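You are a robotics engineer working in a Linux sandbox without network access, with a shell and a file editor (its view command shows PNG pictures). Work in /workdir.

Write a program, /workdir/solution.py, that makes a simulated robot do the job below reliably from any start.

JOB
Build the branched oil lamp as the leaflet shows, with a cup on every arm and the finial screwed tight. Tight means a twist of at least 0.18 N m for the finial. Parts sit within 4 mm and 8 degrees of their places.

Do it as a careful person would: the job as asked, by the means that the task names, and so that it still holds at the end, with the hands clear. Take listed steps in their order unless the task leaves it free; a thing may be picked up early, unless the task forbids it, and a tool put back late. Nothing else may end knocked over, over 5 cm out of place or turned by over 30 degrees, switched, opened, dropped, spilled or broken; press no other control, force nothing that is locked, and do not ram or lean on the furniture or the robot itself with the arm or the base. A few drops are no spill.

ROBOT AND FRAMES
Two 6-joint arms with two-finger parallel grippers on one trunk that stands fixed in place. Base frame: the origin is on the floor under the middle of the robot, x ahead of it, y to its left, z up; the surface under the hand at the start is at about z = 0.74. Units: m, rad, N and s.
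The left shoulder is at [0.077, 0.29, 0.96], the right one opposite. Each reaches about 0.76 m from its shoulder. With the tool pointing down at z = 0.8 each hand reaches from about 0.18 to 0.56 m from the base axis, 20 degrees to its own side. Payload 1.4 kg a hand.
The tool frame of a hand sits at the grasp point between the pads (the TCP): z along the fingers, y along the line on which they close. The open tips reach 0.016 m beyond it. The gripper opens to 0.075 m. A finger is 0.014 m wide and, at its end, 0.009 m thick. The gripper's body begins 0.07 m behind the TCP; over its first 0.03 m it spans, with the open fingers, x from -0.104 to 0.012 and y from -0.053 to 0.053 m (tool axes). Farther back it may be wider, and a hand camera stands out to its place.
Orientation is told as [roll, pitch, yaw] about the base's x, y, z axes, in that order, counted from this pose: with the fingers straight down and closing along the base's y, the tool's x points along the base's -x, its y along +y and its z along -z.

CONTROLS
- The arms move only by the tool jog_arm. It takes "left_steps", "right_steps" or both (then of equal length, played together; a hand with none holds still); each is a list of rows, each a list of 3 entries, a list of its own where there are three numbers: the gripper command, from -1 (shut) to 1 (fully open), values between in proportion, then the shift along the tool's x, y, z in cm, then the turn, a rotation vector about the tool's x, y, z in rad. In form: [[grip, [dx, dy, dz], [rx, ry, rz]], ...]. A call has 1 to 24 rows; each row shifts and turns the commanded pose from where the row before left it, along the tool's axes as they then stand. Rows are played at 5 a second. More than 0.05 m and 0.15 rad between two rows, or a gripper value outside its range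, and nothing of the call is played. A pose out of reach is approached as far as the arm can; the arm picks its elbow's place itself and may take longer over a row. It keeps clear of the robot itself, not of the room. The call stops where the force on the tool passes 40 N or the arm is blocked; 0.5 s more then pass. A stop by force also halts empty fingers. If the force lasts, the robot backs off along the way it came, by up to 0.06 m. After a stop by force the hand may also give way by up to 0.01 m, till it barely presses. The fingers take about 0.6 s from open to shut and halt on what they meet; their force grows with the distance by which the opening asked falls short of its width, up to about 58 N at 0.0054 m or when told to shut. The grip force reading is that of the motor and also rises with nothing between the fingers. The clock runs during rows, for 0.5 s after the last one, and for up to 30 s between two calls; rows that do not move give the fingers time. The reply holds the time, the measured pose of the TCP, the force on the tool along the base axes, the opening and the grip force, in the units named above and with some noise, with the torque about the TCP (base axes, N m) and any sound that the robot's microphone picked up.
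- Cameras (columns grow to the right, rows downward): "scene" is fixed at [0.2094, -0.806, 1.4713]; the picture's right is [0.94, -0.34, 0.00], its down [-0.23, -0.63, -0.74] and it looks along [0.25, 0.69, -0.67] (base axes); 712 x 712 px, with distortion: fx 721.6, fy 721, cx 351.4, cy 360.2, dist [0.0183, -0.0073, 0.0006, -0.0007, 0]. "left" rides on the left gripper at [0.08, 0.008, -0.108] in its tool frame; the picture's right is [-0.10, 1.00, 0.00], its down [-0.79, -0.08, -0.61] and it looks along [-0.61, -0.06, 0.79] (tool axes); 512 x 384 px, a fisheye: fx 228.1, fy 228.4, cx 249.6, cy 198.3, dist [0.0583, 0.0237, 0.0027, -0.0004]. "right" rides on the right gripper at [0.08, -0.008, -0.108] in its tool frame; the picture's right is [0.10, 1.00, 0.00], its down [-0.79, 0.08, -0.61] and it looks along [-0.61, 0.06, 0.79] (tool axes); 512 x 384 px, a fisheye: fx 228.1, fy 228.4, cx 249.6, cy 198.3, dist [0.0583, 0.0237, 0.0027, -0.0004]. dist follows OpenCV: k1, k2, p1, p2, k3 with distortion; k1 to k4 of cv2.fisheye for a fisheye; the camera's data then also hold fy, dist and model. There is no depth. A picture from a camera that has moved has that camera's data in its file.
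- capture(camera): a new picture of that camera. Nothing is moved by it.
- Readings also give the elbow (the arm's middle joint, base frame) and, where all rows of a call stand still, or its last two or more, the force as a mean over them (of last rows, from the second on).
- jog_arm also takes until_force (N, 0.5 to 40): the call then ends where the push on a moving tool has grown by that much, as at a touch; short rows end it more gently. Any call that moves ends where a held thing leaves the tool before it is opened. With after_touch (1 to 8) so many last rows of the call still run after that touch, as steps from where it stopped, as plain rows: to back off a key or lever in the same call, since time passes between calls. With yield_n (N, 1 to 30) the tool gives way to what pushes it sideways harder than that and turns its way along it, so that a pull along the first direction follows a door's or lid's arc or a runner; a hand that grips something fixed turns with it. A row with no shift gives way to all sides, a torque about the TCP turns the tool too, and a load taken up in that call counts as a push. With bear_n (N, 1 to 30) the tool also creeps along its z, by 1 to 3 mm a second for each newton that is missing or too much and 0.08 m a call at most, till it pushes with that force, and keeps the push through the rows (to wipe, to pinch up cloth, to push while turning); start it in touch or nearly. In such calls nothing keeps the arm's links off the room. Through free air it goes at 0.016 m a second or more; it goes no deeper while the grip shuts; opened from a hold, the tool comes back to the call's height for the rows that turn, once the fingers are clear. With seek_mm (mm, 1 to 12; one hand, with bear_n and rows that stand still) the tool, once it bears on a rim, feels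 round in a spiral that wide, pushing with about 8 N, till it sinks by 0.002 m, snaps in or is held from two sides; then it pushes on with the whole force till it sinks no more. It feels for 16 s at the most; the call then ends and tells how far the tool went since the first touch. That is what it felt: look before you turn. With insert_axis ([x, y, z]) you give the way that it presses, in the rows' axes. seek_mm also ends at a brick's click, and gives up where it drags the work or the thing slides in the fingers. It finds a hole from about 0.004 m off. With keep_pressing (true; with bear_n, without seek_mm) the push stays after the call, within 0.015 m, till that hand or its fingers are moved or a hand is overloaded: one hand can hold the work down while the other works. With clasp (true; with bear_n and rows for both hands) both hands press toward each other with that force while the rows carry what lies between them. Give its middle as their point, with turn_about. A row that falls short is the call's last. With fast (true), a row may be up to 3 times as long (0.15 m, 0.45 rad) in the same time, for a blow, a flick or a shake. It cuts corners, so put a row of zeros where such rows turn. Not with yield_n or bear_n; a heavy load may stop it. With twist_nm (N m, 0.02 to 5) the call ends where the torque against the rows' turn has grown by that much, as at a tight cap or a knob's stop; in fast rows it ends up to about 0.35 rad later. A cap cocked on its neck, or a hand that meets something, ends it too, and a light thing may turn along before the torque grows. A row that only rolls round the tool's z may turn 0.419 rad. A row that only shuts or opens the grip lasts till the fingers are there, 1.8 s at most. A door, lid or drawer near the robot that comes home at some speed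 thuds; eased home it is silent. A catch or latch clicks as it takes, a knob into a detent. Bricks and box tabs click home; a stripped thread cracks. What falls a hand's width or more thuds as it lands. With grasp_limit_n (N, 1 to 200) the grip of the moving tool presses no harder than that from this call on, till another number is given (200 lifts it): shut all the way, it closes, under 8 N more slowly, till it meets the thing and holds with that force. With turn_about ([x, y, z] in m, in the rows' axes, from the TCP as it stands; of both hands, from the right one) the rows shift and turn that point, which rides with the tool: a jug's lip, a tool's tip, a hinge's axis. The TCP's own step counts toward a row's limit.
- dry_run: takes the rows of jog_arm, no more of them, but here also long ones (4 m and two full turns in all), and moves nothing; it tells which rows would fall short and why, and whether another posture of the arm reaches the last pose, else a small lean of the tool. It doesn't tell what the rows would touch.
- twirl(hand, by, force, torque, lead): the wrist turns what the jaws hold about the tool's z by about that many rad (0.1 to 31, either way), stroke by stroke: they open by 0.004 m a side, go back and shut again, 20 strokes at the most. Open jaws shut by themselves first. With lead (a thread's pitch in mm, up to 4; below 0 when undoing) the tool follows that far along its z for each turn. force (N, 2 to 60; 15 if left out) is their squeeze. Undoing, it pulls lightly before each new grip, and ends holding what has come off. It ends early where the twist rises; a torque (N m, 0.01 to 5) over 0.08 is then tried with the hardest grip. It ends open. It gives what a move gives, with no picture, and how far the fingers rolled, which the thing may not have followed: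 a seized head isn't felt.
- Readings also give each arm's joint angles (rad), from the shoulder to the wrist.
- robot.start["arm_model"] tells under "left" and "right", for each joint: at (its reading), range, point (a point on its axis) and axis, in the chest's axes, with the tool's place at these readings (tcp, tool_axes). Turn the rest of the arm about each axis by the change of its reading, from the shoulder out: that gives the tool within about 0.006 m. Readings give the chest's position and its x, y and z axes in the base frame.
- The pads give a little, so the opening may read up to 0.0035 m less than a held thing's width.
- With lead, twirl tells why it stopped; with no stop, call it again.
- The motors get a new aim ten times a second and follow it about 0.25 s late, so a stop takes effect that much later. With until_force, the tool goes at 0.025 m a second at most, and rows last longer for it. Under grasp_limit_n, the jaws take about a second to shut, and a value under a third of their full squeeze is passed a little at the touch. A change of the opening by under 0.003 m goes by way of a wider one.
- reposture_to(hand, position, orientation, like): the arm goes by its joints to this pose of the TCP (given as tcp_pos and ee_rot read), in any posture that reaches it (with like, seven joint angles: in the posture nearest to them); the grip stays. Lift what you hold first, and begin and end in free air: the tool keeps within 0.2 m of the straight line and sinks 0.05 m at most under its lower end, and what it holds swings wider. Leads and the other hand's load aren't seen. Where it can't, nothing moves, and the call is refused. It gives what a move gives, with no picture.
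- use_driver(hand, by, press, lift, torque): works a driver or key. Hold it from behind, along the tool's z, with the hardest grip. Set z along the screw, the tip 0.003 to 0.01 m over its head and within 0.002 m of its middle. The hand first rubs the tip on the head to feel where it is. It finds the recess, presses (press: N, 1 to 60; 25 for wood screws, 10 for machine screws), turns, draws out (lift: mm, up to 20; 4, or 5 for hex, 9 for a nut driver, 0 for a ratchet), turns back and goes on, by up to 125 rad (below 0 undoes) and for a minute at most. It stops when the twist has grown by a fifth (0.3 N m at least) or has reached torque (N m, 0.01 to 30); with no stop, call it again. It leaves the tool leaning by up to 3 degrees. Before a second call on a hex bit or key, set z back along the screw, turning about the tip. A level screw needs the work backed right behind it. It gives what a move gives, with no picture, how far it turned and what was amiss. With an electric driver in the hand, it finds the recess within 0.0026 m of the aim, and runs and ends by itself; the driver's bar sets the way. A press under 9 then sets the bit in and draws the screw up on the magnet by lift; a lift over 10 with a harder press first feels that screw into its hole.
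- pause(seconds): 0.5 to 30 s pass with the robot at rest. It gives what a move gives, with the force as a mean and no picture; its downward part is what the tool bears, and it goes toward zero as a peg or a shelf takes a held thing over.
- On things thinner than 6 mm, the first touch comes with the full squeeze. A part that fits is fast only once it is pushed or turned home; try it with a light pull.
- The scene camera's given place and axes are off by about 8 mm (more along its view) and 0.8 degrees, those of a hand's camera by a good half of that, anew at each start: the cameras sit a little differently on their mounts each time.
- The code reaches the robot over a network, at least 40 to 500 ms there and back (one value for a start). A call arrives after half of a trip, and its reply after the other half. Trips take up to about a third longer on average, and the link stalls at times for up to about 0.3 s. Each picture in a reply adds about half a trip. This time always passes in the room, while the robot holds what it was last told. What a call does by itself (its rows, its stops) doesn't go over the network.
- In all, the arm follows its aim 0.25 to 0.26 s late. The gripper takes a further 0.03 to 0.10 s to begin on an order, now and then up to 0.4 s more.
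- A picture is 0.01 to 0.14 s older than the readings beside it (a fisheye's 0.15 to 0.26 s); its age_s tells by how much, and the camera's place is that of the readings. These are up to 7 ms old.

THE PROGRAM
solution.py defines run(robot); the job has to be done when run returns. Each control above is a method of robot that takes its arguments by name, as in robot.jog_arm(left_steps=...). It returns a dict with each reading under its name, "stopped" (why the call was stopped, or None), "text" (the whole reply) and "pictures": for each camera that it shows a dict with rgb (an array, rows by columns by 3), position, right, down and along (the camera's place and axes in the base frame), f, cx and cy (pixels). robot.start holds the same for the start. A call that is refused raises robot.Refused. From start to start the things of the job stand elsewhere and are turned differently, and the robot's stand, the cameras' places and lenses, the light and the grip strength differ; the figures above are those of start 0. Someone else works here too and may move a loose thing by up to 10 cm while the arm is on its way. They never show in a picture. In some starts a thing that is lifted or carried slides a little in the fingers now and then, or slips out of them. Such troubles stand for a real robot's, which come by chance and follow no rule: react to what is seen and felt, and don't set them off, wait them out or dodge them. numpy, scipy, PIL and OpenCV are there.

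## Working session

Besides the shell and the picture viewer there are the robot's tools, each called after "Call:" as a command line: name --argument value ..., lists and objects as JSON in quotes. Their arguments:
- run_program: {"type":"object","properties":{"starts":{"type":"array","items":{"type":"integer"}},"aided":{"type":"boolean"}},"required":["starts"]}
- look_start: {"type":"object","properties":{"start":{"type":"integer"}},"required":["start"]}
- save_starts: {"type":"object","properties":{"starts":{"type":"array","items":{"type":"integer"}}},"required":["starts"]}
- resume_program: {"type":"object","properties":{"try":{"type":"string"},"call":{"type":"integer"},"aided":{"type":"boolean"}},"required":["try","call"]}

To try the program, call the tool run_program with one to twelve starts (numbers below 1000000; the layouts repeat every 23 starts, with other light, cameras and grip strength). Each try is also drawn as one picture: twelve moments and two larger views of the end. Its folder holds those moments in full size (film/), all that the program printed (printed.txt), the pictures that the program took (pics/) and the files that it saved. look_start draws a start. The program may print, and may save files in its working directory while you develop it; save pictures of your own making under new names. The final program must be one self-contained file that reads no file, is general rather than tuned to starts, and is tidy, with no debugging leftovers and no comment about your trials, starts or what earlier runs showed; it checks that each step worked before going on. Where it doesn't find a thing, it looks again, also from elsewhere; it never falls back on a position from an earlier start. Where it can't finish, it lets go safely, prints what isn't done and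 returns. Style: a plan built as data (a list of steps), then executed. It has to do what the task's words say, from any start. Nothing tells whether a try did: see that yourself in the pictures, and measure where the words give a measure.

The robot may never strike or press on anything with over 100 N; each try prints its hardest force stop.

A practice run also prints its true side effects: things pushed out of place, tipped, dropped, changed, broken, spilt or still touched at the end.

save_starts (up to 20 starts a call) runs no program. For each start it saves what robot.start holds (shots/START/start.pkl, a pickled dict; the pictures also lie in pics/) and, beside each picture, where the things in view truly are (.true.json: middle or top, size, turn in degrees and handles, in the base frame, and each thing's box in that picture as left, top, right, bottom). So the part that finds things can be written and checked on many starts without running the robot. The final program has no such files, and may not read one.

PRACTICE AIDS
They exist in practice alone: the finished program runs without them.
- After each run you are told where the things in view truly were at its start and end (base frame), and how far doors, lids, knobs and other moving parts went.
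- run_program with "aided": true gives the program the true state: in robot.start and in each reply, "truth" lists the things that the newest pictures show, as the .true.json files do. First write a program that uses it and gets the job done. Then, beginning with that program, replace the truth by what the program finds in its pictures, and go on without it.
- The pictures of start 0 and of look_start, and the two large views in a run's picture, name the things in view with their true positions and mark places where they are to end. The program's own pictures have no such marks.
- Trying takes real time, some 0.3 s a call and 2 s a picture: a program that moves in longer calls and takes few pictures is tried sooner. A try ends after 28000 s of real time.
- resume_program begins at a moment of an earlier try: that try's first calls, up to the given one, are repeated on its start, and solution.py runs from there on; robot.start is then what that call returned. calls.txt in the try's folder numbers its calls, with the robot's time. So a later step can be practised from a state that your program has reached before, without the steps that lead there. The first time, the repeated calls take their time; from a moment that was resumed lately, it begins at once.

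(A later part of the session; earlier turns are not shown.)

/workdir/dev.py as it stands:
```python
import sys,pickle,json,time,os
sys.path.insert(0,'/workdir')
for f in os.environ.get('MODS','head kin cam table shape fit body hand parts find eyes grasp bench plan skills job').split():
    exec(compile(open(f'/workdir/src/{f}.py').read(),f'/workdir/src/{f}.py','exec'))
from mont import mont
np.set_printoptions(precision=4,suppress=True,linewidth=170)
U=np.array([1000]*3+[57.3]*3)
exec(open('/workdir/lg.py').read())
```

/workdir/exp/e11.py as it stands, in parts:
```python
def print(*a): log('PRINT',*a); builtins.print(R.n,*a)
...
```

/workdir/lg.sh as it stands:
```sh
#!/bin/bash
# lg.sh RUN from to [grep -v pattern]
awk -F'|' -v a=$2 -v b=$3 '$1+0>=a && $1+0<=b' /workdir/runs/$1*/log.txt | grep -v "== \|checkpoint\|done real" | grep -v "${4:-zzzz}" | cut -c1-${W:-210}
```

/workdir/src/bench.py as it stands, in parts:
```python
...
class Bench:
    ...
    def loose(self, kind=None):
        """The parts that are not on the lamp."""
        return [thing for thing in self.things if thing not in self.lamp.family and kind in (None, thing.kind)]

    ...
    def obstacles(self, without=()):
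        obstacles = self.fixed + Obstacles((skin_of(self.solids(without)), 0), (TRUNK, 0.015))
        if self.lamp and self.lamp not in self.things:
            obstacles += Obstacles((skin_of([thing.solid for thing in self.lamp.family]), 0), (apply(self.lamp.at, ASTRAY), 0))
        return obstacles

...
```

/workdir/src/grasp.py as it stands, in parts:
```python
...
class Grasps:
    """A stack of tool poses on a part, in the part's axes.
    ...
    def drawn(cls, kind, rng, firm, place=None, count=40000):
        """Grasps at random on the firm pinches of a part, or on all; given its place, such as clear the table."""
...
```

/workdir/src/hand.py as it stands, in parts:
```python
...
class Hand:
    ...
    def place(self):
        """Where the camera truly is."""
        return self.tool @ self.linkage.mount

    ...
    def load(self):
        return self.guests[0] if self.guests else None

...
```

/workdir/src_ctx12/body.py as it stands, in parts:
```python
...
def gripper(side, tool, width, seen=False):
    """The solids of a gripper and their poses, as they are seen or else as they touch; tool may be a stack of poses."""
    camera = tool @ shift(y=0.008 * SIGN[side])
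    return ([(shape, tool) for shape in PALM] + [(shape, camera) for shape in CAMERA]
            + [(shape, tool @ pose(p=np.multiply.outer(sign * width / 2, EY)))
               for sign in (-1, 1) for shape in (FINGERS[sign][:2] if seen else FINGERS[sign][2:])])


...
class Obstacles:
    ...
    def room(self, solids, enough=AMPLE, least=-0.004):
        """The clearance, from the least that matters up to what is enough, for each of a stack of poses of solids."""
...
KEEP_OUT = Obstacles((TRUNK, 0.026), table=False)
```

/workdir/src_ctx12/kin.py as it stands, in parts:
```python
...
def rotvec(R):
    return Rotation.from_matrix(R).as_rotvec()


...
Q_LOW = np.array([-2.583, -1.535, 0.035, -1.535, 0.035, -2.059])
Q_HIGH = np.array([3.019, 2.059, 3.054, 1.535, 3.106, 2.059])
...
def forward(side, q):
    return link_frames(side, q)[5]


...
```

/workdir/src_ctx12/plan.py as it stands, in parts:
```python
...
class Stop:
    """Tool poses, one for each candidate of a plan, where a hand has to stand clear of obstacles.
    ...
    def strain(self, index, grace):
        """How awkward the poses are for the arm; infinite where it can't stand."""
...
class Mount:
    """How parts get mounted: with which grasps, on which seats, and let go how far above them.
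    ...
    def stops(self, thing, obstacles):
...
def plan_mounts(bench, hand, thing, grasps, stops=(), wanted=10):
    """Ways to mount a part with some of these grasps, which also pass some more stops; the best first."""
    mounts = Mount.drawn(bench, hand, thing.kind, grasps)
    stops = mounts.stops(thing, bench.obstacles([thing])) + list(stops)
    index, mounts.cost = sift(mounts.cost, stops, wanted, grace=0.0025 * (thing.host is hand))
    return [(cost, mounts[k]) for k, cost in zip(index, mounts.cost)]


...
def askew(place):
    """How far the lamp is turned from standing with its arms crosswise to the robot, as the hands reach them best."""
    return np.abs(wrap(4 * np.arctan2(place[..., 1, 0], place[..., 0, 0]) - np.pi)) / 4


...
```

```bash
cd /workdir; export OMP_NUM_THREADS=1; cat > u18.py <<'EOF'
exec(open('/workdir/dev.py').read())
run,*ranges=sys.argv[1:]
M=pickle.load(open(f'runs/{run}/moves.pkl','rb'))
np.set_printoptions(precision=1,suppress=True,linewidth=200)
print('limits',np.degrees(Q_LOW),np.degrees(Q_HIGH))
for m in M:
    if any(int(r.split('-')[0])<=m['n']<=int(r.split('-')[-1]) for r in ranges):
        T=forward(m['side'],m['q']); 
        print(m['n'],m['side'][0],'q',np.degrees(m['q']),'c-q',np.degrees(m['c']-m['q']),'tcp',T[:3,3]*1e3,'keep %.1f'%(KEEP_OUT.room(gripper(m['side'],T[None],0.02),0.2,-0.1)[0]*1e3),m['stop'] or '')
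EOF
python3 u18.py 026_start26 283-285 540-547 562-572 585-607 640-641; cat src/body.py
```

```text
limits [-148.   -87.9    2.   -87.9    2.  -118. ] [173.  118.  175.   87.9 178.  118. ]
284 r q [ 23.6  83.1  30.3  17.9  66.1 -21.4] c-q [0. 0. 0. 0. 0. 0.] tcp [660.5  20.  765.2] keep 200.0 stopped in row 16 (right hand): the force on the tool passed its limit at 40 N (the readings are from after the stop); the commanded pose is now the measured one
285 r q [ 21.6  63.3  58.    9.5  64.9 -22.8] c-q [-0.2 -0.4  1.  -1.2 -0.3 -0.4] tcp [639.6 -11.5 819.8] keep 200.0 
541 r q [  64.    69.2   37.    68.    88.  -111.9] c-q [ 0.1 -0.7  1.8 -0.8 -0.  -0. ] tcp [336.3 187.6 803.9] keep 64.4 
543 r q [  64.3   69.6   41.    62.7   88.5 -112. ] c-q [ 0.  -0.7  1.8 -1.2 -0.2 -0. ] tcp [336.6 190.7 783.7] keep 63.8 
544 r q [  64.3   69.1   43.5   61.3   88.2 -111.9] c-q [ 0.  -0.6  1.1 -0.7 -0.2 -0. ] tcp [333.9 187.2 776.7] keep 62.1 
545 r q [  64.2   69.3   42.8   61.9   88.1 -111.9] c-q [ 0.1 -0.7  1.5 -1.1 -0.1 -0.1] tcp [334.9 187.2 778.4] keep 63.0 
546 r q [  64.3   69.1   44.    60.8   88.2 -112. ] c-q [ 0.2  0.5  1.5 -1.7 -0.1 -0. ] tcp [333.7 187.5 775.2] keep 62.1 
547 r q [  64.3   68.7   44.5   61.    88.2 -112. ] c-q [ 0.1 -0.   1.1 -0.8 -0.3 -0. ] tcp [332.8 185.2 775.8] keep 61.5 
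562 r q [ 67.1  63.5  47.6  63.7  87.9 -99.6] c-q [-0.  -0.7  1.2 -0.7  0.  -0.1] tcp [302.3 178.8 804.8] keep 22.3 
564 r q [  67.5   63.4   49.9   60.2   90.3 -100.1] c-q [-0.   0.3  1.9 -1.7 -1.5 -0.4] tcp [307.3 181.5 798.5] keep 25.1 
565 r q [  63.3   67.3   37.    70.3   87.8 -110.6] c-q [ 0.  -0.9  2.2 -1.4  0.1  0.1] tcp [340.2 179.1 819.9] keep 64.4 
567 r q [  65.9   63.3   52.8   55.3   96.7 -111. ] c-q [ 0.1 -0.6  1.3 -1.2  0.2 -0. ] tcp [341.1 180.2 795.7] keep 53.6 
568 r q [  65.9   62.9   54.1   54.2   96.6 -111.1] c-q [ 0.1 -0.5  1.  -0.9  0.2  0. ] tcp [340.  179.5 793.1] keep 52.4 
569 r q [  66.    63.3   54.2   53.1   96.9 -110.6] c-q [ 0.   0.2  1.8 -1.3 -0.1 -0.3] tcp [341.1 181.4 790.1] keep 50.8 
570 r q [  66.    63.3   54.    53.6   97.1 -110.7] c-q [ 0.  -0.2  1.3 -0.9 -0.2  0.1] tcp [340.9 180.8 791.1] keep 50.9 
571 r q [  66.    63.2   54.7   53.    97.1 -110.7] c-q [ 0.1 -0.1  0.6 -0.3 -0.2  0.1] tcp [341.2 179.8 789. ] keep 50.9 
572 r q [  66.7   59.1   51.6   59.8   97.3 -110.2] c-q [ 0.2 -0.3 -0.   0.3 -0.1  0.4] tcp [334.7 180.9 837. ] keep 52.6 
585 r q [ 37.  -14.  146.7  -5.7  93.5   0.3] c-q [-0.2  0.  -0.1 -1.4 -1.2 -0.1] tcp [ 338.9 -101.9  914.5] keep 29.1 
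588 l q [ 35.5  33.6 108.4  21.   87.2  57.1] c-q [ 0.1  0.1 -0.   0.1 -0.2  0.2] tcp [368.5  24.9 788.8] keep 62.4 
590 r q [ 36.3 -10.8 151.3 -14.9  91.5  -0.8] c-q [ 0.   0.5 -0.  -1.5 -1.6  0.2] tcp [ 339.2 -101.4  892.9] keep 21.1 
591 r q [ 36.  -10.6 151.5 -15.4  90.9  -1. ] c-q [ 0.3  0.9 -0.1 -1.8 -2.3  0.4] tcp [ 339.5 -101.1  892.5] keep 21.9 
592 r q [ 36.1 -10.6 151.5 -15.5  91.   -0.9] c-q [ 0.5  1.2 -0.2 -2.  -3.2  0.6] tcp [ 339.3 -100.9  892.3] keep 22.0 
593 r q [ 36.  -10.4 151.2 -15.2  90.7  -0.9] c-q [ 0.8  1.4  0.  -2.6 -3.7  0.9] tcp [ 339.5 -100.6  892.1] keep 21.7 
594 r q [ 36.3 -14.1 147.9  -7.9  91.5  -0.8] c-q [ 0.1 -0.7 -0.3 -1.  -1.7  0.3] tcp [ 339.4 -101.2  913.3] keep 27.6 
595 l q [-50.3 -10.3 100.5  64.7  90.   -0.1] c-q [ 0.2 -0.1 -0.8  0.6  0.1 -0.1] tcp [ 239.1  515.5 1042.6] keep 128.3 
597 r q [ 45.9  52.1  91.2 -29.6  85.1  46.6] c-q [ 0.3  0.5  0.6  0.6 -0.1 -0.3] tcp [464.1 182.8 838.8] keep 87.8 
599 r q [ 46.1  54.2  91.7 -35.7  85.2  47.2] c-q [ 0.4  1.4  1.1  2.5  0.1 -0.8] tcp [465.8 188.5 835.7] keep 88.7 
601 r q [ 36.2 -14.7 148.6  -5.9  90.8  -1.1] c-q [-0.3  0.  -0.5 -3.1 -0.6 -0.1] tcp [ 330.9 -105.9  905.7] keep 25.9 
604 l q [ 35.6  30.9 107.5  26.6  82.3  52.1] c-q [ 0.1  0.3 -0.   0.1 -0.4  0.1] tcp [349.8  22.3 809.6] keep 60.6 
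606 r q [ 37.1  -9.8 153.1 -15.9  92.5  -0.5] c-q [-0.2  0.1 -0.7 -4.7 -0.7  0.1] tcp [ 330.8 -104.7  879. ] keep 11.9 
607 r q [ 37.  -12.1 151.2 -11.6  92.4  -0.4] c-q [-0.2 -0.5 -0.9 -4.8 -0.8  0.1] tcp [ 331.3 -104.9  891.2] keep 13.7 
641 r q [ 50.9  54.2  84.8 -20.4 104.4  49.5] c-q [ 0.5  1.5  0.9  2.8 -0.4 -0.7] tcp [470.5 191.5 827.5] keep 91.0 


# ---------------------------------------------------------------- the robot's own bulk

def finger(sign):
    """One finger, from the pad's plane outward: its slim end, its broad root, and the hull that has to keep clear."""
    levels = ((16, -7, 7, 9), (0, -10, 8, 9), (-24, -32, 9, 15), (-52, -92, 10, 23), (-70, -92, 10, 24), (14, -11, 7, 9))
    rings = np.array([[(x, sign * y, z) for x in (back, front) for y in (0, thick)] for z, back, front, thick in levels])
    return [convex(rings[span].reshape(-1, 3) / 1000, 0.008) for span in (np.s_[:3], np.s_[2:5], np.s_[:])]


def bulky(shape, berth):
    """The shape, marked as one that should keep further from things than a fingertip."""
    shape.berth = berth
    return shape


FINGERS = {sign: finger(sign) for sign in (-1, 1)}
PALM = [bulky(box(*spans, 0.012), 0.002) for spans in (((-104, 12), 106, (-100, -70)), ((-78, -10), 68, (-200, -100)))]
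CAMERA = [bulky(box(*spans, 0.012), 0.002) for spans in (((-10, 88), 8, (-122, -114)), ((62, 98), 28, (-127, -92)))]
LIMBS = [(link, bulky(box(*spans, 0.02), 0.008)) for link, spans in (
    (1, (76, 76, (60, 264))), (2, ((-45, 90), 90, (-45, 90))), (2, ((90, 245), 60, (30, 90))), (3, ((-35, 95), 76, (-110, 35))))]
CORNERS = np.array([(7, 0, 16), (-7, 0, 16), (-92, 0, -52), (-104, 0, -70), (98, 0, -92)]) / 1000
TRUNK = np.vstack([box((60, 130), 860, (760, 880), 0.02).skin, box((-20, 60), 140, (900, 1400), 0.02).skin])


def gripper(side, tool, width, seen=False):
    """The solids of a gripper and their poses, as they are seen or else as they touch; tool may be a stack of poses."""
    camera = tool @ shift(y=0.008 * SIGN[side])
    return ([(shape, tool) for shape in PALM] + [(shape, camera) for shape in CAMERA]
            + [(shape, tool @ pose(p=np.multiply.outer(sign * width / 2, EY)))
               for sign in (-1, 1) for shape in (FINGERS[sign][:2] if seen else FINGERS[sign][2:])])


def skin_of(solids):
    return np.vstack([apply(at, shape.skin) for shape, at in solids] + [np.zeros((0, 3))])


class Obstacles:
    """What an arm has to keep clear of: the table, and clouds of points that each ask for an extra margin."""
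    AMPLE = 0.03

    def __init__(self, *clouds, table=True):
        self.clouds = [(cKDTree(points), extra) for points, extra in clouds if len(points)]
        self.table = table

    def __add__(self, other):
        both = Obstacles(table=self.table or other.table)
        both.clouds = self.clouds + other.clouds
        return both

    def wider(self, margin):
        wider = Obstacles(table=self.table)
        wider.clouds = [(tree, extra + margin) for tree, extra in self.clouds]
        return wider

    def room(self, solids, enough=AMPLE, least=-0.004):
        """The clearance, from the least that matters up to what is enough, for each of a stack of poses of solids."""
        room = np.full(len(solids[0][1]), enough)
        for shape, poses in sorted(solids, key=lambda solid: -solid[0].berth):
            middles = poses[:, :3, :3] @ shape.middle + poses[:, :3, 3]
            if self.table and middles[:, 2].min() - shape.radius < TABLE + enough + 2 * shape.berth:
                room = np.minimum(room, (poses[:, 2, :3] @ shape.skin.T).min(1) + poses[:, 2, 3] - TABLE
                                  + 0.0015 - 2 * shape.berth)
            for tree, extra in self.clouds:
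                extra += shape.berth
                reach = shape.radius + enough + extra
                for k in np.nonzero((tree.query(middles, distance_upper_bound=reach)[0] < reach) & (room > least))[0]:
                    if len(shape.solids) == 1:
                        near = tree.data[tree.query_ball_point(middles[k], reach)]
                        free = shape.depth((near - poses[k, :3, 3]) @ poses[k, :3, :3]).min()
                    else:
                        skin = apply(poses[k], shape.skin[::2])
                        free = tree.query(skin, distance_upper_bound=enough + extra + 0.002)[0].min() - 0.002
                    room[k] = min(room[k], free - extra)
        return room


KEEP_OUT = Obstacles((TRUNK, 0.026), table=False)
```

```bash
cd /workdir; export OMP_NUM_THREADS=1; cat mont.py; cat ovs.py; cat > vw.py <<'EOF'
import sys,cv2,glob,numpy as np
run=sys.argv[1]; ims=[]
for n in map(int,sys.argv[2:]):
    f=sorted(glob.glob(f'/workdir/runs/{run}/views/*.png'),key=lambda f:abs(int(f[-8:-4])-n))[0]
    im=cv2.imread(f)[...,:3].copy(); cv2.putText(im,f[-8:-4],(5,20),0,0.6,(0,255,255),2); ims.append(im)
while len(ims)%3 and len(ims)>3: ims.append(ims[0]*0)
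cv2.imwrite('/workdir/v/m.png',np.vstack([np.hstack(ims[i:i+3]) for i in range(0,len(ims),3)]))
EOF
python3 vw.py 026_start26 529 542 550 563 583 598
```

```text
import sys,pickle,cv2,numpy as np
def mont(ims,path,cols=4,labels=None):
    ims=[im.copy() for im in ims]
    h=max(i.shape[0] for i in ims); w=max(i.shape[1] for i in ims)
    rows=(len(ims)+cols-1)//cols
    out=np.zeros((rows*h,cols*w,3),np.uint8)
    for k,im in enumerate(ims):
        y,x=(k//cols)*h,(k%cols)*w
        out[y:y+im.shape[0],x:x+im.shape[1]]=im if im.ndim==3 else im[...,None]
        if labels: cv2.putText(out,str(labels[k]),(x+4,y+16),0,0.55,(0,255,255),1,cv2.LINE_AA)
    cv2.imwrite(path,out[...,::-1])
if __name__=='__main__':
    L=pickle.load(open(sys.argv[1],'rb')); idx=eval(sys.argv[2]) if len(sys.argv)>2 else range(len(L))
    mont([L[i]['pic']['rgb'] for i in idx],'v/m.png',int(sys.argv[3]) if len(sys.argv)>3 else 4,[f"{i} {L[i]['tag']}" for i in idx])
import cv2,numpy as np,glob,sys
# ovs.py RUN start:n,n,n ... [-w width]
run=sys.argv[1]; rows=[]; W=512
for a in sys.argv[2:]:
    if a.startswith('w='): W=int(a[2:]); continue
    s,ns=a.split(':')
    for n in ns.split(','):
        for f in sorted(glob.glob(f'/workdir/runs/{run}_start{s}/ov/{int(n):04d}*.jpg'))[:1]:
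            im=cv2.imread(f)[:,:W]; rows.append(np.pad(im,((0,0),(0,W-im.shape[1]),(0,0))))
k=max(1536//W,1)
while len(rows)%k: rows.append(rows[0]*0)
cv2.imwrite('v/m.png',np.vstack([np.hstack(rows[i:i+k]) for i in range(0,len(rows),k)]))
```

View /workdir/v/m.png

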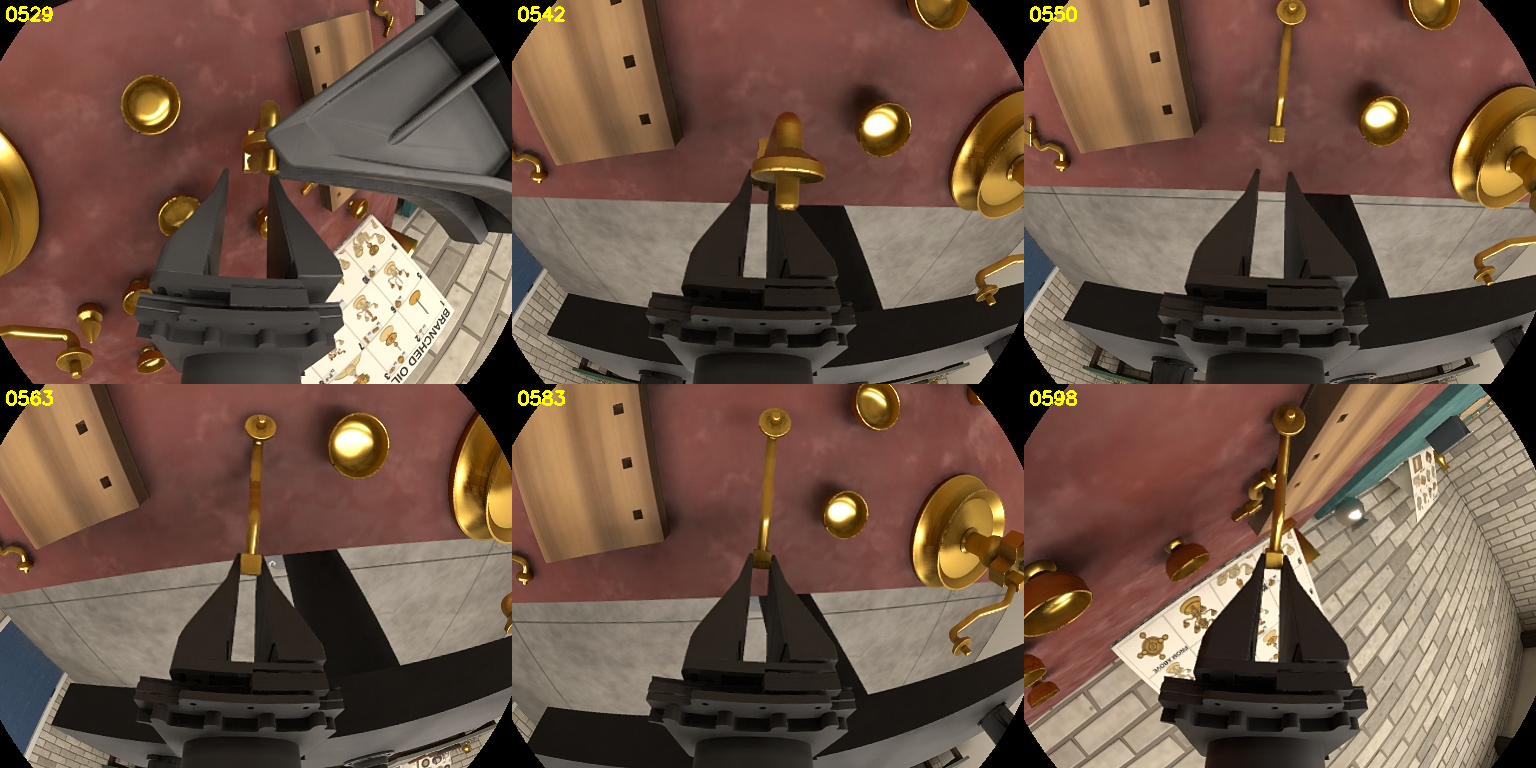

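```bash
cd /workdir; W=150 ./lg.sh 026_start40 880 1160 "settle\|glide\|  fit" | head -150
```

```text
881|2118   plan_stagings left short arm[403. 100. 788.] cpu 0.1 50
881|2118  > put_down left
889|2134   plan_direct left short arm[397.  99. 747.] cpu 0.0 0
889|2134   plan_direct right short arm[397.  99. 747.] cpu 0.0 0
889|2134   plan_pass left short arm[397.  99. 747.] cpu 1.6 False
889|2134   plan_pass right short arm[397.  99. 747.] cpu 2.9 True
889|2134  > pick right short arm[397.  99. 747.] grasp pinch [ 0.  2. -8.] z [ 0.   -0.79  0.62] d 13.2
901|2179   width 10.9 of 7.0
903|2182 PRINT mount short arm 1 of 2: the fingers did not close on the short arm as they should
903|2182   plan_direct left short arm[397.  99. 747.] cpu 0.0 0
903|2182   plan_direct right short arm[397.  99. 747.] cpu 0.0 0
903|2182   plan_pass left short arm[397.  99. 747.] cpu 1.2 False
903|2182   plan_pass right short arm[397.  99. 747.] cpu 2.6 False
903|2182   plan_direct left short arm[562. 339. 752.] cpu 0.8 0
903|2182   plan_direct right short arm[562. 339. 752.] cpu 0.3 0
903|2182   plan_pass left short arm[562. 339. 752.] cpu 1.9 False
903|2182   plan_pass right short arm[562. 339. 752.] cpu 0.1 False
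903|2182   plan_stagings left short arm[397.  99. 747.] cpu 0.7 46
903|2182   plan_stagings right short arm[397.  99. 747.] cpu 1.0 43
903|2182  > pick left short arm[397.  99. 747.] grasp pinch [49. -0. 26.] z [-0.07 -1.   -0.02] d 10.8
913|2220   width 17.8 of 18.8
915|2221   plan_stagings left short arm[399.  97. 786.] cpu 0.1 50
915|2221  > put_down left
923|2237   plan_direct left short arm[395. 100. 747.] cpu 0.0 0
923|2237   plan_direct right short arm[395. 100. 747.] cpu 0.0 0
923|2237   plan_pass left short arm[395. 100. 747.] cpu 1.6 False
923|2237   plan_pass right short arm[395. 100. 747.] cpu 2.5 False
923|2237   plan_direct left short arm[562. 339. 752.] cpu 1.0 0
923|2237   plan_direct right short arm[562. 339. 752.] cpu 0.2 0
923|2237   plan_pass left short arm[562. 339. 752.] cpu 1.6 False
923|2237   plan_pass right short arm[562. 339. 752.] cpu 0.1 False
923|2237   plan_stagings left short arm[395. 100. 747.] cpu 0.7 44
923|2237   plan_stagings right short arm[395. 100. 747.] cpu 0.6 40
923|2237  > pick left short arm[395. 100. 747.] grasp pinch [49. -0. 26.] z [-0.02 -1.   -0.07] d 11.1
930|2263   width 17.9 of 18.8
932|2264   plan_stagings left short arm[397.  99. 785.] cpu 0.1 50
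932|2264  > put_down left
941|2284   plan_direct left short arm[398.  98. 747.] cpu 0.0 0
941|2284   plan_direct right short arm[398.  98. 747.] cpu 0.0 0
941|2284   plan_pass left short arm[398.  98. 747.] cpu 1.5 False
941|2284   plan_pass right short arm[398.  98. 747.] cpu 2.7 False
941|2284   plan_direct left short arm[562. 339. 752.] cpu 1.0 0
941|2284   plan_direct right short arm[562. 339. 752.] cpu 0.2 0
941|2284   plan_pass left short arm[562. 339. 752.] cpu 1.9 False
941|2284   plan_pass right short arm[562. 339. 752.] cpu 0.1 False
941|2284   plan_stagings left short arm[398.  98. 747.] cpu 0.6 43
941|2284   plan_stagings right short arm[398.  98. 747.] cpu 0.9 42
941|2284  > pick left short arm[398.  98. 747.] grasp pinch [49. -0. 26.] z [-0.02 -1.   -0.07] d 11.9
949|2315   width 17.7 of 18.8
951|2316   plan_stagings left short arm[399.  98. 788.] cpu 0.2 50
951|2316  > put_down left
959|2332   plan_direct left short arm[399.  99. 747.] cpu 0.0 0
959|2332   plan_direct right short arm[399.  99. 747.] cpu 0.0 0
959|2332   plan_pass left short arm[399.  99. 747.] cpu 1.7 False
959|2332   plan_pass right short arm[399.  99. 747.] cpu 3.2 False
959|2332   plan_direct left short arm[562. 339. 752.] cpu 0.8 0
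959|2332   plan_direct right short arm[562. 339. 752.] cpu 0.2 0
959|2332   plan_pass left short arm[562. 339. 752.] cpu 1.6 False
959|2332   plan_pass right short arm[562. 339. 752.] cpu 0.1 False
959|2332   plan_stagings left short arm[399.  99. 747.] cpu 0.5 38
959|2332   plan_stagings right short arm[399.  99. 747.] cpu 0.6 36
959|2332  > pick left short arm[399.  99. 747.] grasp pinch [49. -0. 26.] z [ 0.05 -0.98 -0.17] d 11.0
966|2358   width 17.5 of 18.8
968|2360   plan_stagings left short arm[399. 100. 787.] cpu 0.1 19
968|2360  > put_down left
976|2375   plan_direct left short arm[396.  99. 747.] cpu 0.0 0
976|2375   plan_direct right short arm[396.  99. 747.] cpu 0.0 0
976|2375   plan_pass left short arm[396.  99. 747.] cpu 1.7 False
976|2375   plan_pass right short arm[396.  99. 747.] cpu 3.3 False
976|2375   plan_direct left short arm[562. 339. 752.] cpu 1.1 0
976|2375   plan_direct right short arm[562. 339. 752.] cpu 0.3 0
976|2375   plan_pass left short arm[562. 339. 752.] cpu 1.5 False
976|2375   plan_pass right short arm[562. 339. 752.] cpu 0.1 False
976|2375   plan_stagings left short arm[396.  99. 747.] cpu 0.6 50
976|2375   plan_stagings right short arm[396.  99. 747.] cpu 0.8 39
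976|2375  > pick left short arm[396.  99. 747.] grasp pinch [23.  0. 10.] z [ 0.   -0.98 -0.2 ] d 12.6
985|2412   width 55.6 of 57.6
987|2414   plan_stagings left short arm[396.  98. 786.] cpu 0.1 50
987|2414  > put_down left
996|2433   plan_direct left short arm[396. 100. 747.] cpu 0.0 0
996|2433   plan_direct right short arm[396. 100. 747.] cpu 0.0 0
996|2433   plan_pass left short arm[396. 100. 747.] cpu 1.2 False
996|2433   plan_pass right short arm[396. 100. 747.] cpu 2.0 False
996|2433   plan_direct left short arm[562. 339. 752.] cpu 0.8 0
996|2433   plan_direct right short arm[562. 339. 752.] cpu 0.2 0
996|2433   plan_pass left short arm[562. 339. 752.] cpu 1.4 False
996|2433   plan_pass right short arm[562. 339. 752.] cpu 0.1 False
996|2433   plan_stagings left short arm[396. 100. 747.] cpu 0.4 41
996|2433   plan_stagings right short arm[396. 100. 747.] cpu 0.4 28
996|2433  > pick left short arm[396. 100. 747.] grasp pinch [23.  0. 11.] z [ 0.   -0.99 -0.15] d 12.3
1006|2470   width 55.8 of 57.6
1008|2471   plan_stagings left short arm[396. 100. 784.] cpu 0.2 35
1008|2471  > put_down left
1016|2488   plan_direct left short arm[401. 101. 747.] cpu 0.1 0
1016|2488   plan_direct right short arm[401. 101. 747.] cpu 0.1 0
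1016|2488   plan_pass left short arm[401. 101. 747.] cpu 2.0 False
1016|2488   plan_pass right short arm[401. 101. 747.] cpu 2.9 False
1016|2488   plan_direct left short arm[562. 339. 752.] cpu 1.0 0
1016|2488   plan_direct right short arm[562. 339. 752.] cpu 0.2 0
1016|2488   plan_pass left short arm[562. 339. 752.] cpu 1.9 False
1016|2488   plan_pass right short arm[562. 339. 752.] cpu 0.1 False
1016|2488   plan_stagings left short arm[401. 101. 747.] cpu 0.4 42
1016|2488   plan_stagings right short arm[401. 101. 747.] cpu 0.8 42
1016|2488  > pick left short arm[401. 101. 747.] grasp pinch [23.  0. 11.] z [ 0.   -0.99 -0.15] d 11.1
1023|2515   width 55.6 of 57.6
1025|2517   plan_stagings left short arm[405.  99. 786.] cpu 0.1 50
1025|2517  > put_down left
1033|2533   plan_direct left short arm[401.  99. 747.] cpu 0.0 0
1033|2533   plan_direct right short arm[401.  99. 747.] cpu 0.1 0
1033|2533   plan_pass left short arm[401.  99. 747.] cpu 1.6 False
1033|2533   plan_pass right short arm[401.  99. 747.] cpu 2.6 False
1033|2533   plan_direct left short arm[562. 339. 752.] cpu 1.1 0
1033|2533   plan_direct right short arm[562. 339. 752.] cpu 0.2 0
1033|2533   plan_pass left short arm[562. 339. 752.] cpu 1.7 False
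1033|2533   plan_pass right short arm[562. 339. 752.] cpu 0.1 False
1033|2533   plan_stagings left short arm[401.  99. 747.] cpu 0.4 40
1033|2533   plan_stagings right short arm[401.  99. 747.] cpu 0.5 38
1033|2533  > pick left short arm[401.  99. 747.] grasp pinch [23.  0. 11.] z [ 0.   -0.99 -0.15] d 12.1
1040|2559   width 55.6 of 57.6
1042|2560   plan_stagings left short arm[403.  97. 785.] cpu 0.1 50
1042|2560  > put_down left
1050|2576   plan_direct left short arm[401.  99. 747.] cpu 0.0 0
1050|2576   plan_direct right short arm[401.  99. 747.] cpu 0.0 0
1050|2576   plan_pass left short arm[401.  99. 747.] cpu 1.4 False
1050|2576   plan_pass right short arm[401.  99. 747.] cpu 2.0 False
1050|2576   plan_direct left short arm[562. 339. 752.] cpu 0.9 0
1050|2576   plan_direct right short arm[562. 339. 752.] cpu 0.2 0
1050|2576   plan_pass left short arm[562. 339. 752.] cpu 1.5 False
1050|2576   plan_pass right short arm[562. 339. 752.] cpu 0.1 False
1050|2576   plan_stagings left short arm[401.  99. 747.] cpu 0.4 43
1050|2576   plan_stagings right short arm[401.  99. 747.] cpu 0.5 33
1050|2576  > pick left short arm[401.  99. 747.] grasp pinch [23.  0. 11.] z [ 0.   -0.98 -0.21] d 12.0
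1058|2605   width 55.9 of 57.6
1060|2607   plan_stagings left short arm[404.  96. 785.] cpu 0.1 50
1060|2607  > put_down left
1068|2622   plan_direct left short arm[401. 101. 747.] cpu 0.0 0
1068|2622   plan_direct right short arm[401. 101. 747.] cpu 0.0 0
1068|2622   plan_pass left short arm[401. 101. 747.] cpu 1.3 False
1068|2622   plan_pass right short arm[401. 101. 747.] cpu 2.7 False
1068|2622   plan_direct left short arm[562. 339. 752.] cpu 0.8 0
1068|2622   plan_direct right short arm[562. 339. 752.] cpu 0.2 0
1068|2622   plan_pass left short arm[562. 339. 752.] cpu 1.5 False
1068|2622   plan_pass right short arm[562. 339. 752.] cpu 0.1 False
1068|2622   plan_stagings left short arm[401. 101. 747.] cpu 0.3 48
1068|2622   plan_stagings right short arm[401. 101. 747.] cpu 0.4 21
1068|2622  > pick left short arm[401. 101. 747.] grasp pinch [23.  0. 11.] z [ 0.   -0.98 -0.19] d 12.1
1075|2647   width 56.1 of 57.6
1077|2649   plan_stagings left short arm[403.  98. 786.] cpu 0.1 50
1077|2649  > put_down left
1085|2665   plan_direct left short arm[395. 101. 747.] cpu 0.0 0
```

```bash
cd /workdir; W=170 ./lg.sh 026_start25 505 645 "glide" | head -120; ls runs/026_start25/*.pkl runs/026_start40/*.pkl runs/026_start26/*.pkl; cat ck.py; cat why.py
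```

```text
505|1153    settle [ 0.2 -0.8 -0.1]
506|1155   tap [0. 0.] [-0.25  0.33 -4.85]
509|1159   fit long arm [-0.5 -0.4 -0.4  0.3 -0.2  0.2] l=0.51 s=0.00/0,0.56/114 | cross hub [ 0.2 -0.4 -0.  -0.2  0.1  0.3] l=0.21 s=0.78/86,0.65/60 loc [0, 0]
509|1159   plugged [-0.06  0.13  1.88  0.05 -0.87 -0.19]
509|1159   end [-0.06  0.13  1.88  0.05 -0.87 -0.19]
514|1164   fit long arm [0.2 0.1 0.  0.1 0.2 0. ] l=0.54 s=0.86/79,0.40/174 loc [0, 0]
514|1164   sits [-0.   -0.01 -0.14  1.43  1.65 -1.06]
514|1164    true off [('foot', array([  0.7,  -1.7, -97.1])), ('long arm', array([-0.6, -3.1, -1. ])), ('long arm', array([-0.7, -3.2, -1.6])), ('long arm', array([-0. , 
514|1164   plan_direct left long arm[208. 228. 744.] cpu 0.0 0
514|1164   plan_direct right long arm[208. 228. 744.] cpu 0.0 0
514|1164   plan_pass left long arm[208. 228. 744.] cpu 3.8 False
514|1164   plan_pass right long arm[208. 228. 744.] cpu 1.1 False
514|1164   plan_stagings left long arm[208. 228. 744.] cpu 1.0 16
514|1164   plan_stagings right long arm[208. 228. 744.] cpu 0.5 33
514|1164  > pick left long arm[208. 228. 744.] grasp pinch [85. -0. 25.] z [-0.28  0.24 -0.93] d 11.1
518|1181   fit long arm [ 0.3 -0.1 -0.  -0.4 -0.9  0.2] l=0.68 s=0.58/168 loc [1]
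519|1186    settle [-0.4 -0.8 -1. ]
520|1186   fit long arm [ 0.1 -0.  -0.  -0.3 -0.5  0. ] l=0.68 s=0.59/170 loc [1]
522|1194    settle [ 0.1 -1.1 -0.6] [-0.7  0.4 -0.2]
523|1196   width 0.0 of 18.8
525|1199 PRINT mount long arm 4 of 4: the fingers did not close on the long arm as they should
525|1199   plan_direct left long arm[206. 226. 744.] cpu 0.0 0
525|1199   plan_direct right long arm[206. 226. 744.] cpu 0.0 0
525|1199   plan_pass left long arm[206. 226. 744.] cpu 3.5 False
525|1199   plan_pass right long arm[206. 226. 744.] cpu 1.2 False
525|1199   plan_stagings left long arm[206. 226. 744.] cpu 0.8 12
525|1199   plan_stagings right long arm[206. 226. 744.] cpu 0.7 12
525|1199  > pick left long arm[206. 226. 744.] grasp pinch [84.  1. 26.] z [-0.36  0.28 -0.89] d 7.8
529|1212 PRINT mount long arm 4 of 4: the long arm is not where it was
536|1228    SHORT ["left hand out of reach, approached as far as the arm can: row 6 (row 6: the arm would meet the robot's body; short by 0.005 m and 0.122 rad)"]
538|1231    SHORT ["left hand out of reach, approached as far as the arm can: row 4 (row 4: the arm would meet the robot's body; short by 0.006 m and 0.122 rad)"]
540|1234    SHORT ["left hand out of reach, approached as far as the arm can: row 4 (row 4: the arm would meet the robot's body; short by 0.004 m and 0.122 rad)"]
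542|1237    SHORT ["left hand out of reach, approached as far as the arm can: row 3 (row 3: the arm would meet the robot's body; short by 0.006 m and 0.07 rad)"]
544|1240    SHORT ["left hand out of reach, approached as far as the arm can: row 3 (row 3: the arm would meet the robot's body; short by 0.009 m and 0.105 rad)"]
546|1242    SHORT ["left hand out of reach, approached as far as the arm can: row 3 (row 3: the arm would meet the robot's body; short by 0.008 m and 0.087 rad)"]
548|1245    SHORT ["left hand out of reach, approached as far as the arm can: row 3 (row 3: the arm would meet the robot's body; short by 0.005 m and 0.052 rad)"]
550|1248    SHORT ["left hand out of reach, approached as far as the arm can: row 3 (row 3: the arm would meet the robot's body; short by 0.005 m and 0.052 rad)"]
552|1250    SHORT ["left hand out of reach, approached as far as the arm can: row 3 (row 3: the arm would meet the robot's body; short by 0.007 m and 0.07 rad)"]
557|1260  search 4 found [] missing {'long arm': 1}
567|1280  search 5 found [] missing {'long arm': 1}
577|1297  search 5 found [] missing {'long arm': 1}
587|1315  search 5 found [] missing {'long arm': 1}
599|1344  search 5 found [] missing {'long arm': 1}
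599|1344  search 5 found [] missing {'long arm': 1}
611|1371  search 5 found [] missing {'long arm': 1}
622|1398  search 5 found [] missing {'long arm': 1}
633|1420  search 5 found [] missing {'long arm': 1}
643|1439  search 5 found [] missing {'long arm': 1}
643|1439    true off [('foot', array([  0.7,  -1.7, -97.1]))]
643|1439 PRINT mount long arm 4 of 4: no long arm can be taken
runs/026_start25/ck_525.pkl
runs/026_start25/ck_529.pkl
runs/026_start25/ck_boot.pkl
runs/026_start25/moves.pkl
runs/026_start25/views.pkl
runs/026_start26/ck_285.pkl
runs/026_start26/ck_564.pkl
runs/026_start26/ck_594.pkl
runs/026_start26/ck_599.pkl
runs/026_start26/ck_618.pkl
runs/026_start26/ck_636.pkl
runs/026_start26/ck_boot.pkl
runs/026_start26/moves.pkl
runs/026_start26/views.pkl
runs/026_start40/ck_1158.pkl
runs/026_start40/ck_1406.pkl
runs/026_start40/ck_1651.pkl
runs/026_start40/ck_903.pkl
runs/026_start40/ck_boot.pkl
runs/026_start40/moves.pkl
runs/026_start40/views.pkl
exec(open('/workdir/dev.py').read())
import glob
_cwd=os.getcwd(); os.makedirs('/workdir/runs/tmp',exist_ok=True); os.chdir('/workdir/runs/tmp')
exec(open('/workdir/exp/dbg.py').read()); LOGF=sys.stdout
class _R: n=0; t=0; wait=0
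R=_R()
def load(run,name):
    d=statics()
    class Un(pickle.Unpickler):
        def persistent_load(s,k): return d[k]
    import gzip
    R.n,obj=Un(gzip.open(glob.glob(f'/workdir/runs/{run}*/ck_{name}.pkl')[0],'rb')).load(); return obj
def draw(view,things,c,half=0.04,px=500,hide=False):
    c=apply(inv(view.at),c); z=unit(c); y=unit(EY-z*(z@EY)); x=np.cross(y,z)
    u,w=np.meshgrid(*[np.linspace(-half,half,px)]*2)
    im=cv2.remap(view.rgb,view.lens.project(c+u[...,None]*x+w[...,None]*y).astype(np.float32),None,cv2.INTER_CUBIC)
    for (shape,at),col in zip(things,[(0,255,0),(0,255,255),(255,0,255),(255,255,255)]*9):
        T=inv(view.at)@at; eye=inv(T)[:3,3]; e=shape.edges
        facing=np.einsum('nki,ni->nk',e[:,2:],unit(eye-e[:,0])); k=(facing[:,0]*facing[:,1]<0)|(shape.sharp&(facing.min(1)>0.2))
        d=apply(T,e[k,0]); d=d*(np.linalg.norm(c)/(d@z))[:,None]
        for a,b in ((np.c_[d@x,d@y]+half)*(px-1)/2/half).round().astype(int):
            if 0<=a<px-1 and 0<=b<px-1: im[b:b+2,a:a+2]=col
    return im
def views_of(run,bench,lo,hi,locate=True):
    d=glob.glob(f'/workdir/runs/{run}*')[0]; out=[]
    for e in pickle.load(open(d+'/views.pkl','rb')):
        if lo<=e['n']<=hi:
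            im=cv2.imread(f"{d}/views/{e['n']:04d}.png",-1); h=[h for h in bench.hands if h.side==e['side']][0]
            v=View({'rgb':im[...,2::-1].copy()},h.lens,e['at'],e['side']); v.hidden=im[...,3]<255; v.q=e['q']; v.n=e['n']; v.information=spread(2,0.4)
            if locate: bench.eyes.map.locate(v)
            out.append(v)
    return out
exec(open('/workdir/mock.py').read().split("if __name__")[0])
LOGF=sys.stdout; M=Mock()
def fresh(n):
    global N,BENCH,STAT,M
    N=n; M=Mock(); STAT={}; BENCH=Bench(M); BENCH.survey(); return BENCH
def nearest(b,xy): return min(b.things,key=lambda t:np.linalg.norm(t.middle[:2]-xy))
def why(b,hand,thing,firm=False):
    g=Grasps.drawn(thing.kind,b.rng,firm,thing.place); stops=taking(b,hand,thing,g); idx=np.arange(len(g)); out=[len(idx)]
    for s in stops: idx=idx[np.isfinite(s.strain(idx,0)+0*idx)]; out.append(len(idx))
    idx=idx[:1500]; out.append('|')
    if len(idx):
      for name,o in (('table',Obstacles()),('fixed',b.fixed),('self',Obstacles((skin_of([thing.solid]),0))),('others',Obstacles((skin_of(b.solids([thing])),0)))):
        r=np.min([Stop(hand,s.tools,s.width,o).room(idx) for s in stops[:3]],0); out.append('%s %d(%.1f)'%(name,(r>Stop.LEAST).sum(),r.max()*1e3))
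      for s in stops:
        if len(idx): idx=idx[s.room(idx)>Stop.LEAST]
        out.append(len(idx))
    builtins.print(N,hand.side,thing.kind,thing.middle.round(3),*out)
def plot(b,extra=(),S=700):
    im=np.full((int(0.7*S),int(1.4*S),3),255,np.uint8); px=lambda p:np.c_[(0.7-p[:,1])*S,(0.85-p[:,0])*S].round().astype(np.int32)
    P=b.clutter.points; P=P[P[:,2].argsort()]
    for (u,v),z in zip(px(P),P[:,2]): g=int(np.clip(220-(z-TABLE)*1000,0,255)); cv2.circle(im,(int(u),int(v)),1,(g,g,g),-1)
    for t in b.things:
        c={'foot':(0,150,150),'cup':(0,0,255),'long arm':(255,0,0),'short arm':(255,0,255)}.get(t.kind,(200,140,0))
        for u,v in px(skin_of([t.solid])): cv2.circle(im,(int(u),int(v)),0,c,-1)
    for p in extra:
        for u,v in px(p): cv2.circle(im,(int(u),int(v)),0,(0,200,0),-1)
    cv2.putText(im,str(N),(3,14),0,0.5,(0,0,0),1); return im
```

```bash
cd /workdir; export OMP_NUM_THREADS=1; python3 vw.py 026_start25 518 520 528 556 559 561; cat > u19.py <<'EOF'
exec(open('/workdir/ck.py').read())
b,=load('026_start40','1158')
print(b.lamp.at[:3,3],np.degrees(askew(b.lamp.at)))
L,Rr=b.hands
for t in b.loose('short arm'):
    print(t.middle,t.place[:3,:3].round(2).tolist())
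t=b.loose('short arm')[0]
for hand in b.hands:
  for _ in range(3):
    m=plan_mounts(b,hand,t,Grasps.drawn(t.kind,b.rng,True),wanted=5)
    print(hand.side,len(m),[(round(c,2),w.grasps.tools[:3,2].round(2).tolist(),round(w.grasps.depth*1e3),round(float(np.degrees(np.arctan2(*(w.hosts.place@w.seats)[1::-1,0]))))) for c,w in m[:1]+m[1::4][:3]])
EOF
python3 u19.py
```

```text
[ 0.37 -0.12  0.74] 3.109853338848492
[0.56 0.34 0.75] [[0.9, -0.08, 0.42], [0.07, 1.0, 0.05], [-0.43, -0.01, 0.91]]
[0.4  0.1  0.75] [[0.64, 0.13, -0.76], [-0.77, 0.09, -0.63], [-0.01, 0.99, 0.16]]
left 40 [(np.float64(1.83), [-0.82, 0.0, -0.57], 8, 138), (np.float64(1.86), [-0.76, 0.0, -0.65], 6, 138), (np.float64(1.93), [-0.84, 0.0, -0.54], 8, 138), (np.float64(1.96), [-0.85, 0.0, -0.52], 7, 138)]
left 42 [(np.float64(1.84), [-0.83, 0.0, -0.55], 8, 138), (np.float64(1.88), [-0.8, 0.0, -0.6], 9, 138), (np.float64(1.96), [-0.75, 0.0, -0.66], 9, 138), (np.float64(2.05), [-0.68, 0.0, -0.73], 11, 138)]
left 41 [(np.float64(1.82), [-0.78, 0.0, -0.62], 6, 138), (np.float64(1.83), [-0.83, 0.0, -0.56], 8, 138), (np.float64(1.87), [-0.81, 0.0, -0.59], 9, 138), (np.float64(1.94), [-0.78, 0.0, -0.63], 10, 138)]
right 0 []
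right 0 []
right 0 []
```

View /workdir/v/m.png

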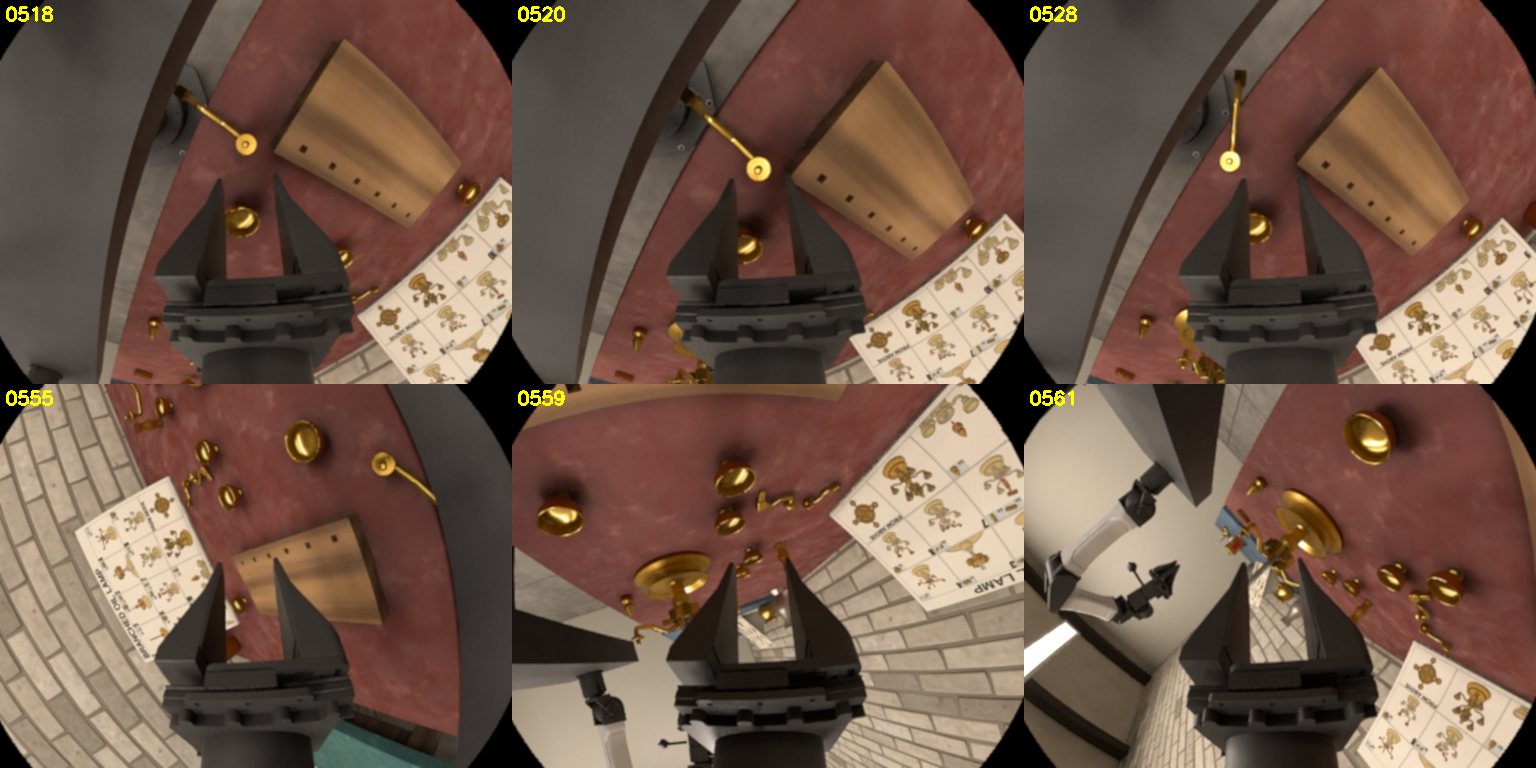

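```bash
cd /workdir; export OMP_NUM_THREADS=1; cat > u19.py <<'EOF'
exec(open('/workdir/ck.py').read())
def whymount(b,hand,t):
    g=Grasps.drawn(t.kind,b.rng,True); m=Mount.drawn(b,hand,t.kind,g); stops=m.stops(t,b.obstacles([t]))
    yaw=np.array([np.degrees(np.arctan2(*(h.place@s)[1::-1,0])) for h,s in zip(m.hosts,m.seats)]).round(-1)
    for y in np.unique(yaw):
        idx=np.nonzero(yaw==y)[0]; out=[len(idx)]
        for s in stops: idx=idx[np.isfinite(s.strain(idx,0)+0*idx)]; out.append(len(idx))
        idx=b.rng.permutation(idx)[:1500]; out.append('|')
        lean=np.degrees(np.arctan2(-g.tools[:,2,0],-g.tools[:,2,2]))
        for s in stops:
            if len(idx): r=s.room(idx); keep=idx[r>Stop.LEAST]; out.append('%d(%.1f)'%(len(keep),r.max()*1e3)); idx=keep
        print(hand.side,y,*out, sorted(set((np.degrees(np.arctan2(g.tools[idx,0,2],-g.tools[idx,2,2]))).round(-1))))
if __name__=='__main__':
  b,=load('026_start40','1158')
  t=b.loose('short arm')[0]
  for x in b.lamp.family: print(x.kind,(x.place[:3,3]-b.lamp.at[:3,3])*1e3,np.degrees(rotvec(x.place[:3,:3])))
  for hand in b.hands: whymount(b,hand,t)
  P=b.clutter.points; d=np.linalg.norm(P[:,:2]-b.lamp.at[:2,3],axis=1); print((d<0.3).sum(),P[d<0.25][:10], b.lamp.at[:3,3])
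EOF
python3 u19.py; grep -n "def lay" -A28 src/find.py
```

```text
foot [0. 0. 0.] [ 0.04  0.05 48.11]
rod [-0.15 -0.    0.3 ] [ 0.02  0.   48.1 ]
dish [-0.22  0.1  23.66] [-0.65 -0.26 93.2 ]
short baluster [-0.18 -0.05 45.97] [-0.96 -0.96 98.03]
cross hub [-0.09  0.04 75.83] [  0.36  -0.17 -41.42]
long arm [ 15.99 -13.94  94.91] [  2.36   2.75 -41.6 ]
cup [ 80.18 -71.67 115.23] [ 2.49  1.76 43.37]
long arm [-15.99  14.24  95.21] [ -4.85  -2.44 140.28]
cup [-83.24  68.49 115.8 ] [  0.72   1.65 109.6 ]
long arm [13.95 15.66 95.65] [-2.74  2.19 48.55]
cup [ 70.57  80.68 116.17] [  -0.27   -3.3  -152.39]
long arm [-13.89 -16.18  94.51] [   4.03   -0.84 -133.18]
cup [-73.34 -78.63 115.63] [-0.64 -3.32 11.65]
tall baluster [-0.02 -0.02 93.61] [ -0.87   0.45 -12.33]
straight hub [ -0.3   -0.31 153.66] [ -3.27   2.02 -41.75]
left -40.0 19935 2511 2233 2233 2233 2233 2215 2192 2192 2192 2192 2192 | 92(2.1) 92(8.0) 0(-1.4) []
left 140.0 20065 3233 2870 2870 2870 2870 2851 2843 2843 2843 2843 2843 | 190(4.3) 184(8.0) 98(4.3) 98(4.3) 98(4.3) 98(8.0) 98(8.0) 98(4.3) 56(8.0) 56(8.0) 56(8.0) [np.float64(-60.0), np.float64(-50.0), np.float64(-40.0)]
right -40.0 20002 10025 6735 6735 6735 6735 6644 5899 5899 5899 5899 5899 | 0(1.8) []
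right 140.0 19998 10578 5756 5756 5756 5756 5756 3724 3724 3724 3724 3724 | 63(5.3) 63(8.0) 63(5.3) 63(5.3) 63(5.3) 63(8.0) 63(8.0) 63(5.3) 0(-0.2) []
0 [] [ 0.37 -0.12  0.74]
26:    def lay(self, place):
27-        """Puts the thing on the table, where later fits may shift and turn it, but hardly lift or tilt it."""
28-        if 'arm' not in self.kind and place[2, 2] > 0.999:
29-            self.put(None, place, spread((2, 2, 0.2), (0.1, 0.1, 3 if 'hub' in self.kind else 0.7)))
30-        else:
31-            self.put(None, place, spread((3, 3, 0.4), (1.5, 1.5, 6), moved(place, -apply(place, self.shape.middle))))
32-
33-    @property
34-    def place(self):
35-        return self.host.place @ self.at if self.host else self.at
36-
37-    @property
38-    def chain(self):
39-        return (self.host.chain if self.host else []) + [(self, False)]
40-
41-    @property
42-    def family(self):
43-        return [self] + [thing for guest in self.guests for thing in guest.family]
44-
45-    @property
46-    def middle(self):
47-        return apply(self.place, self.shape.middle)
48-
49-    @property
50-    def solid(self):
51-        return self.shape, self.place
52-
53-
54-def lattice(low, high, size):
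```

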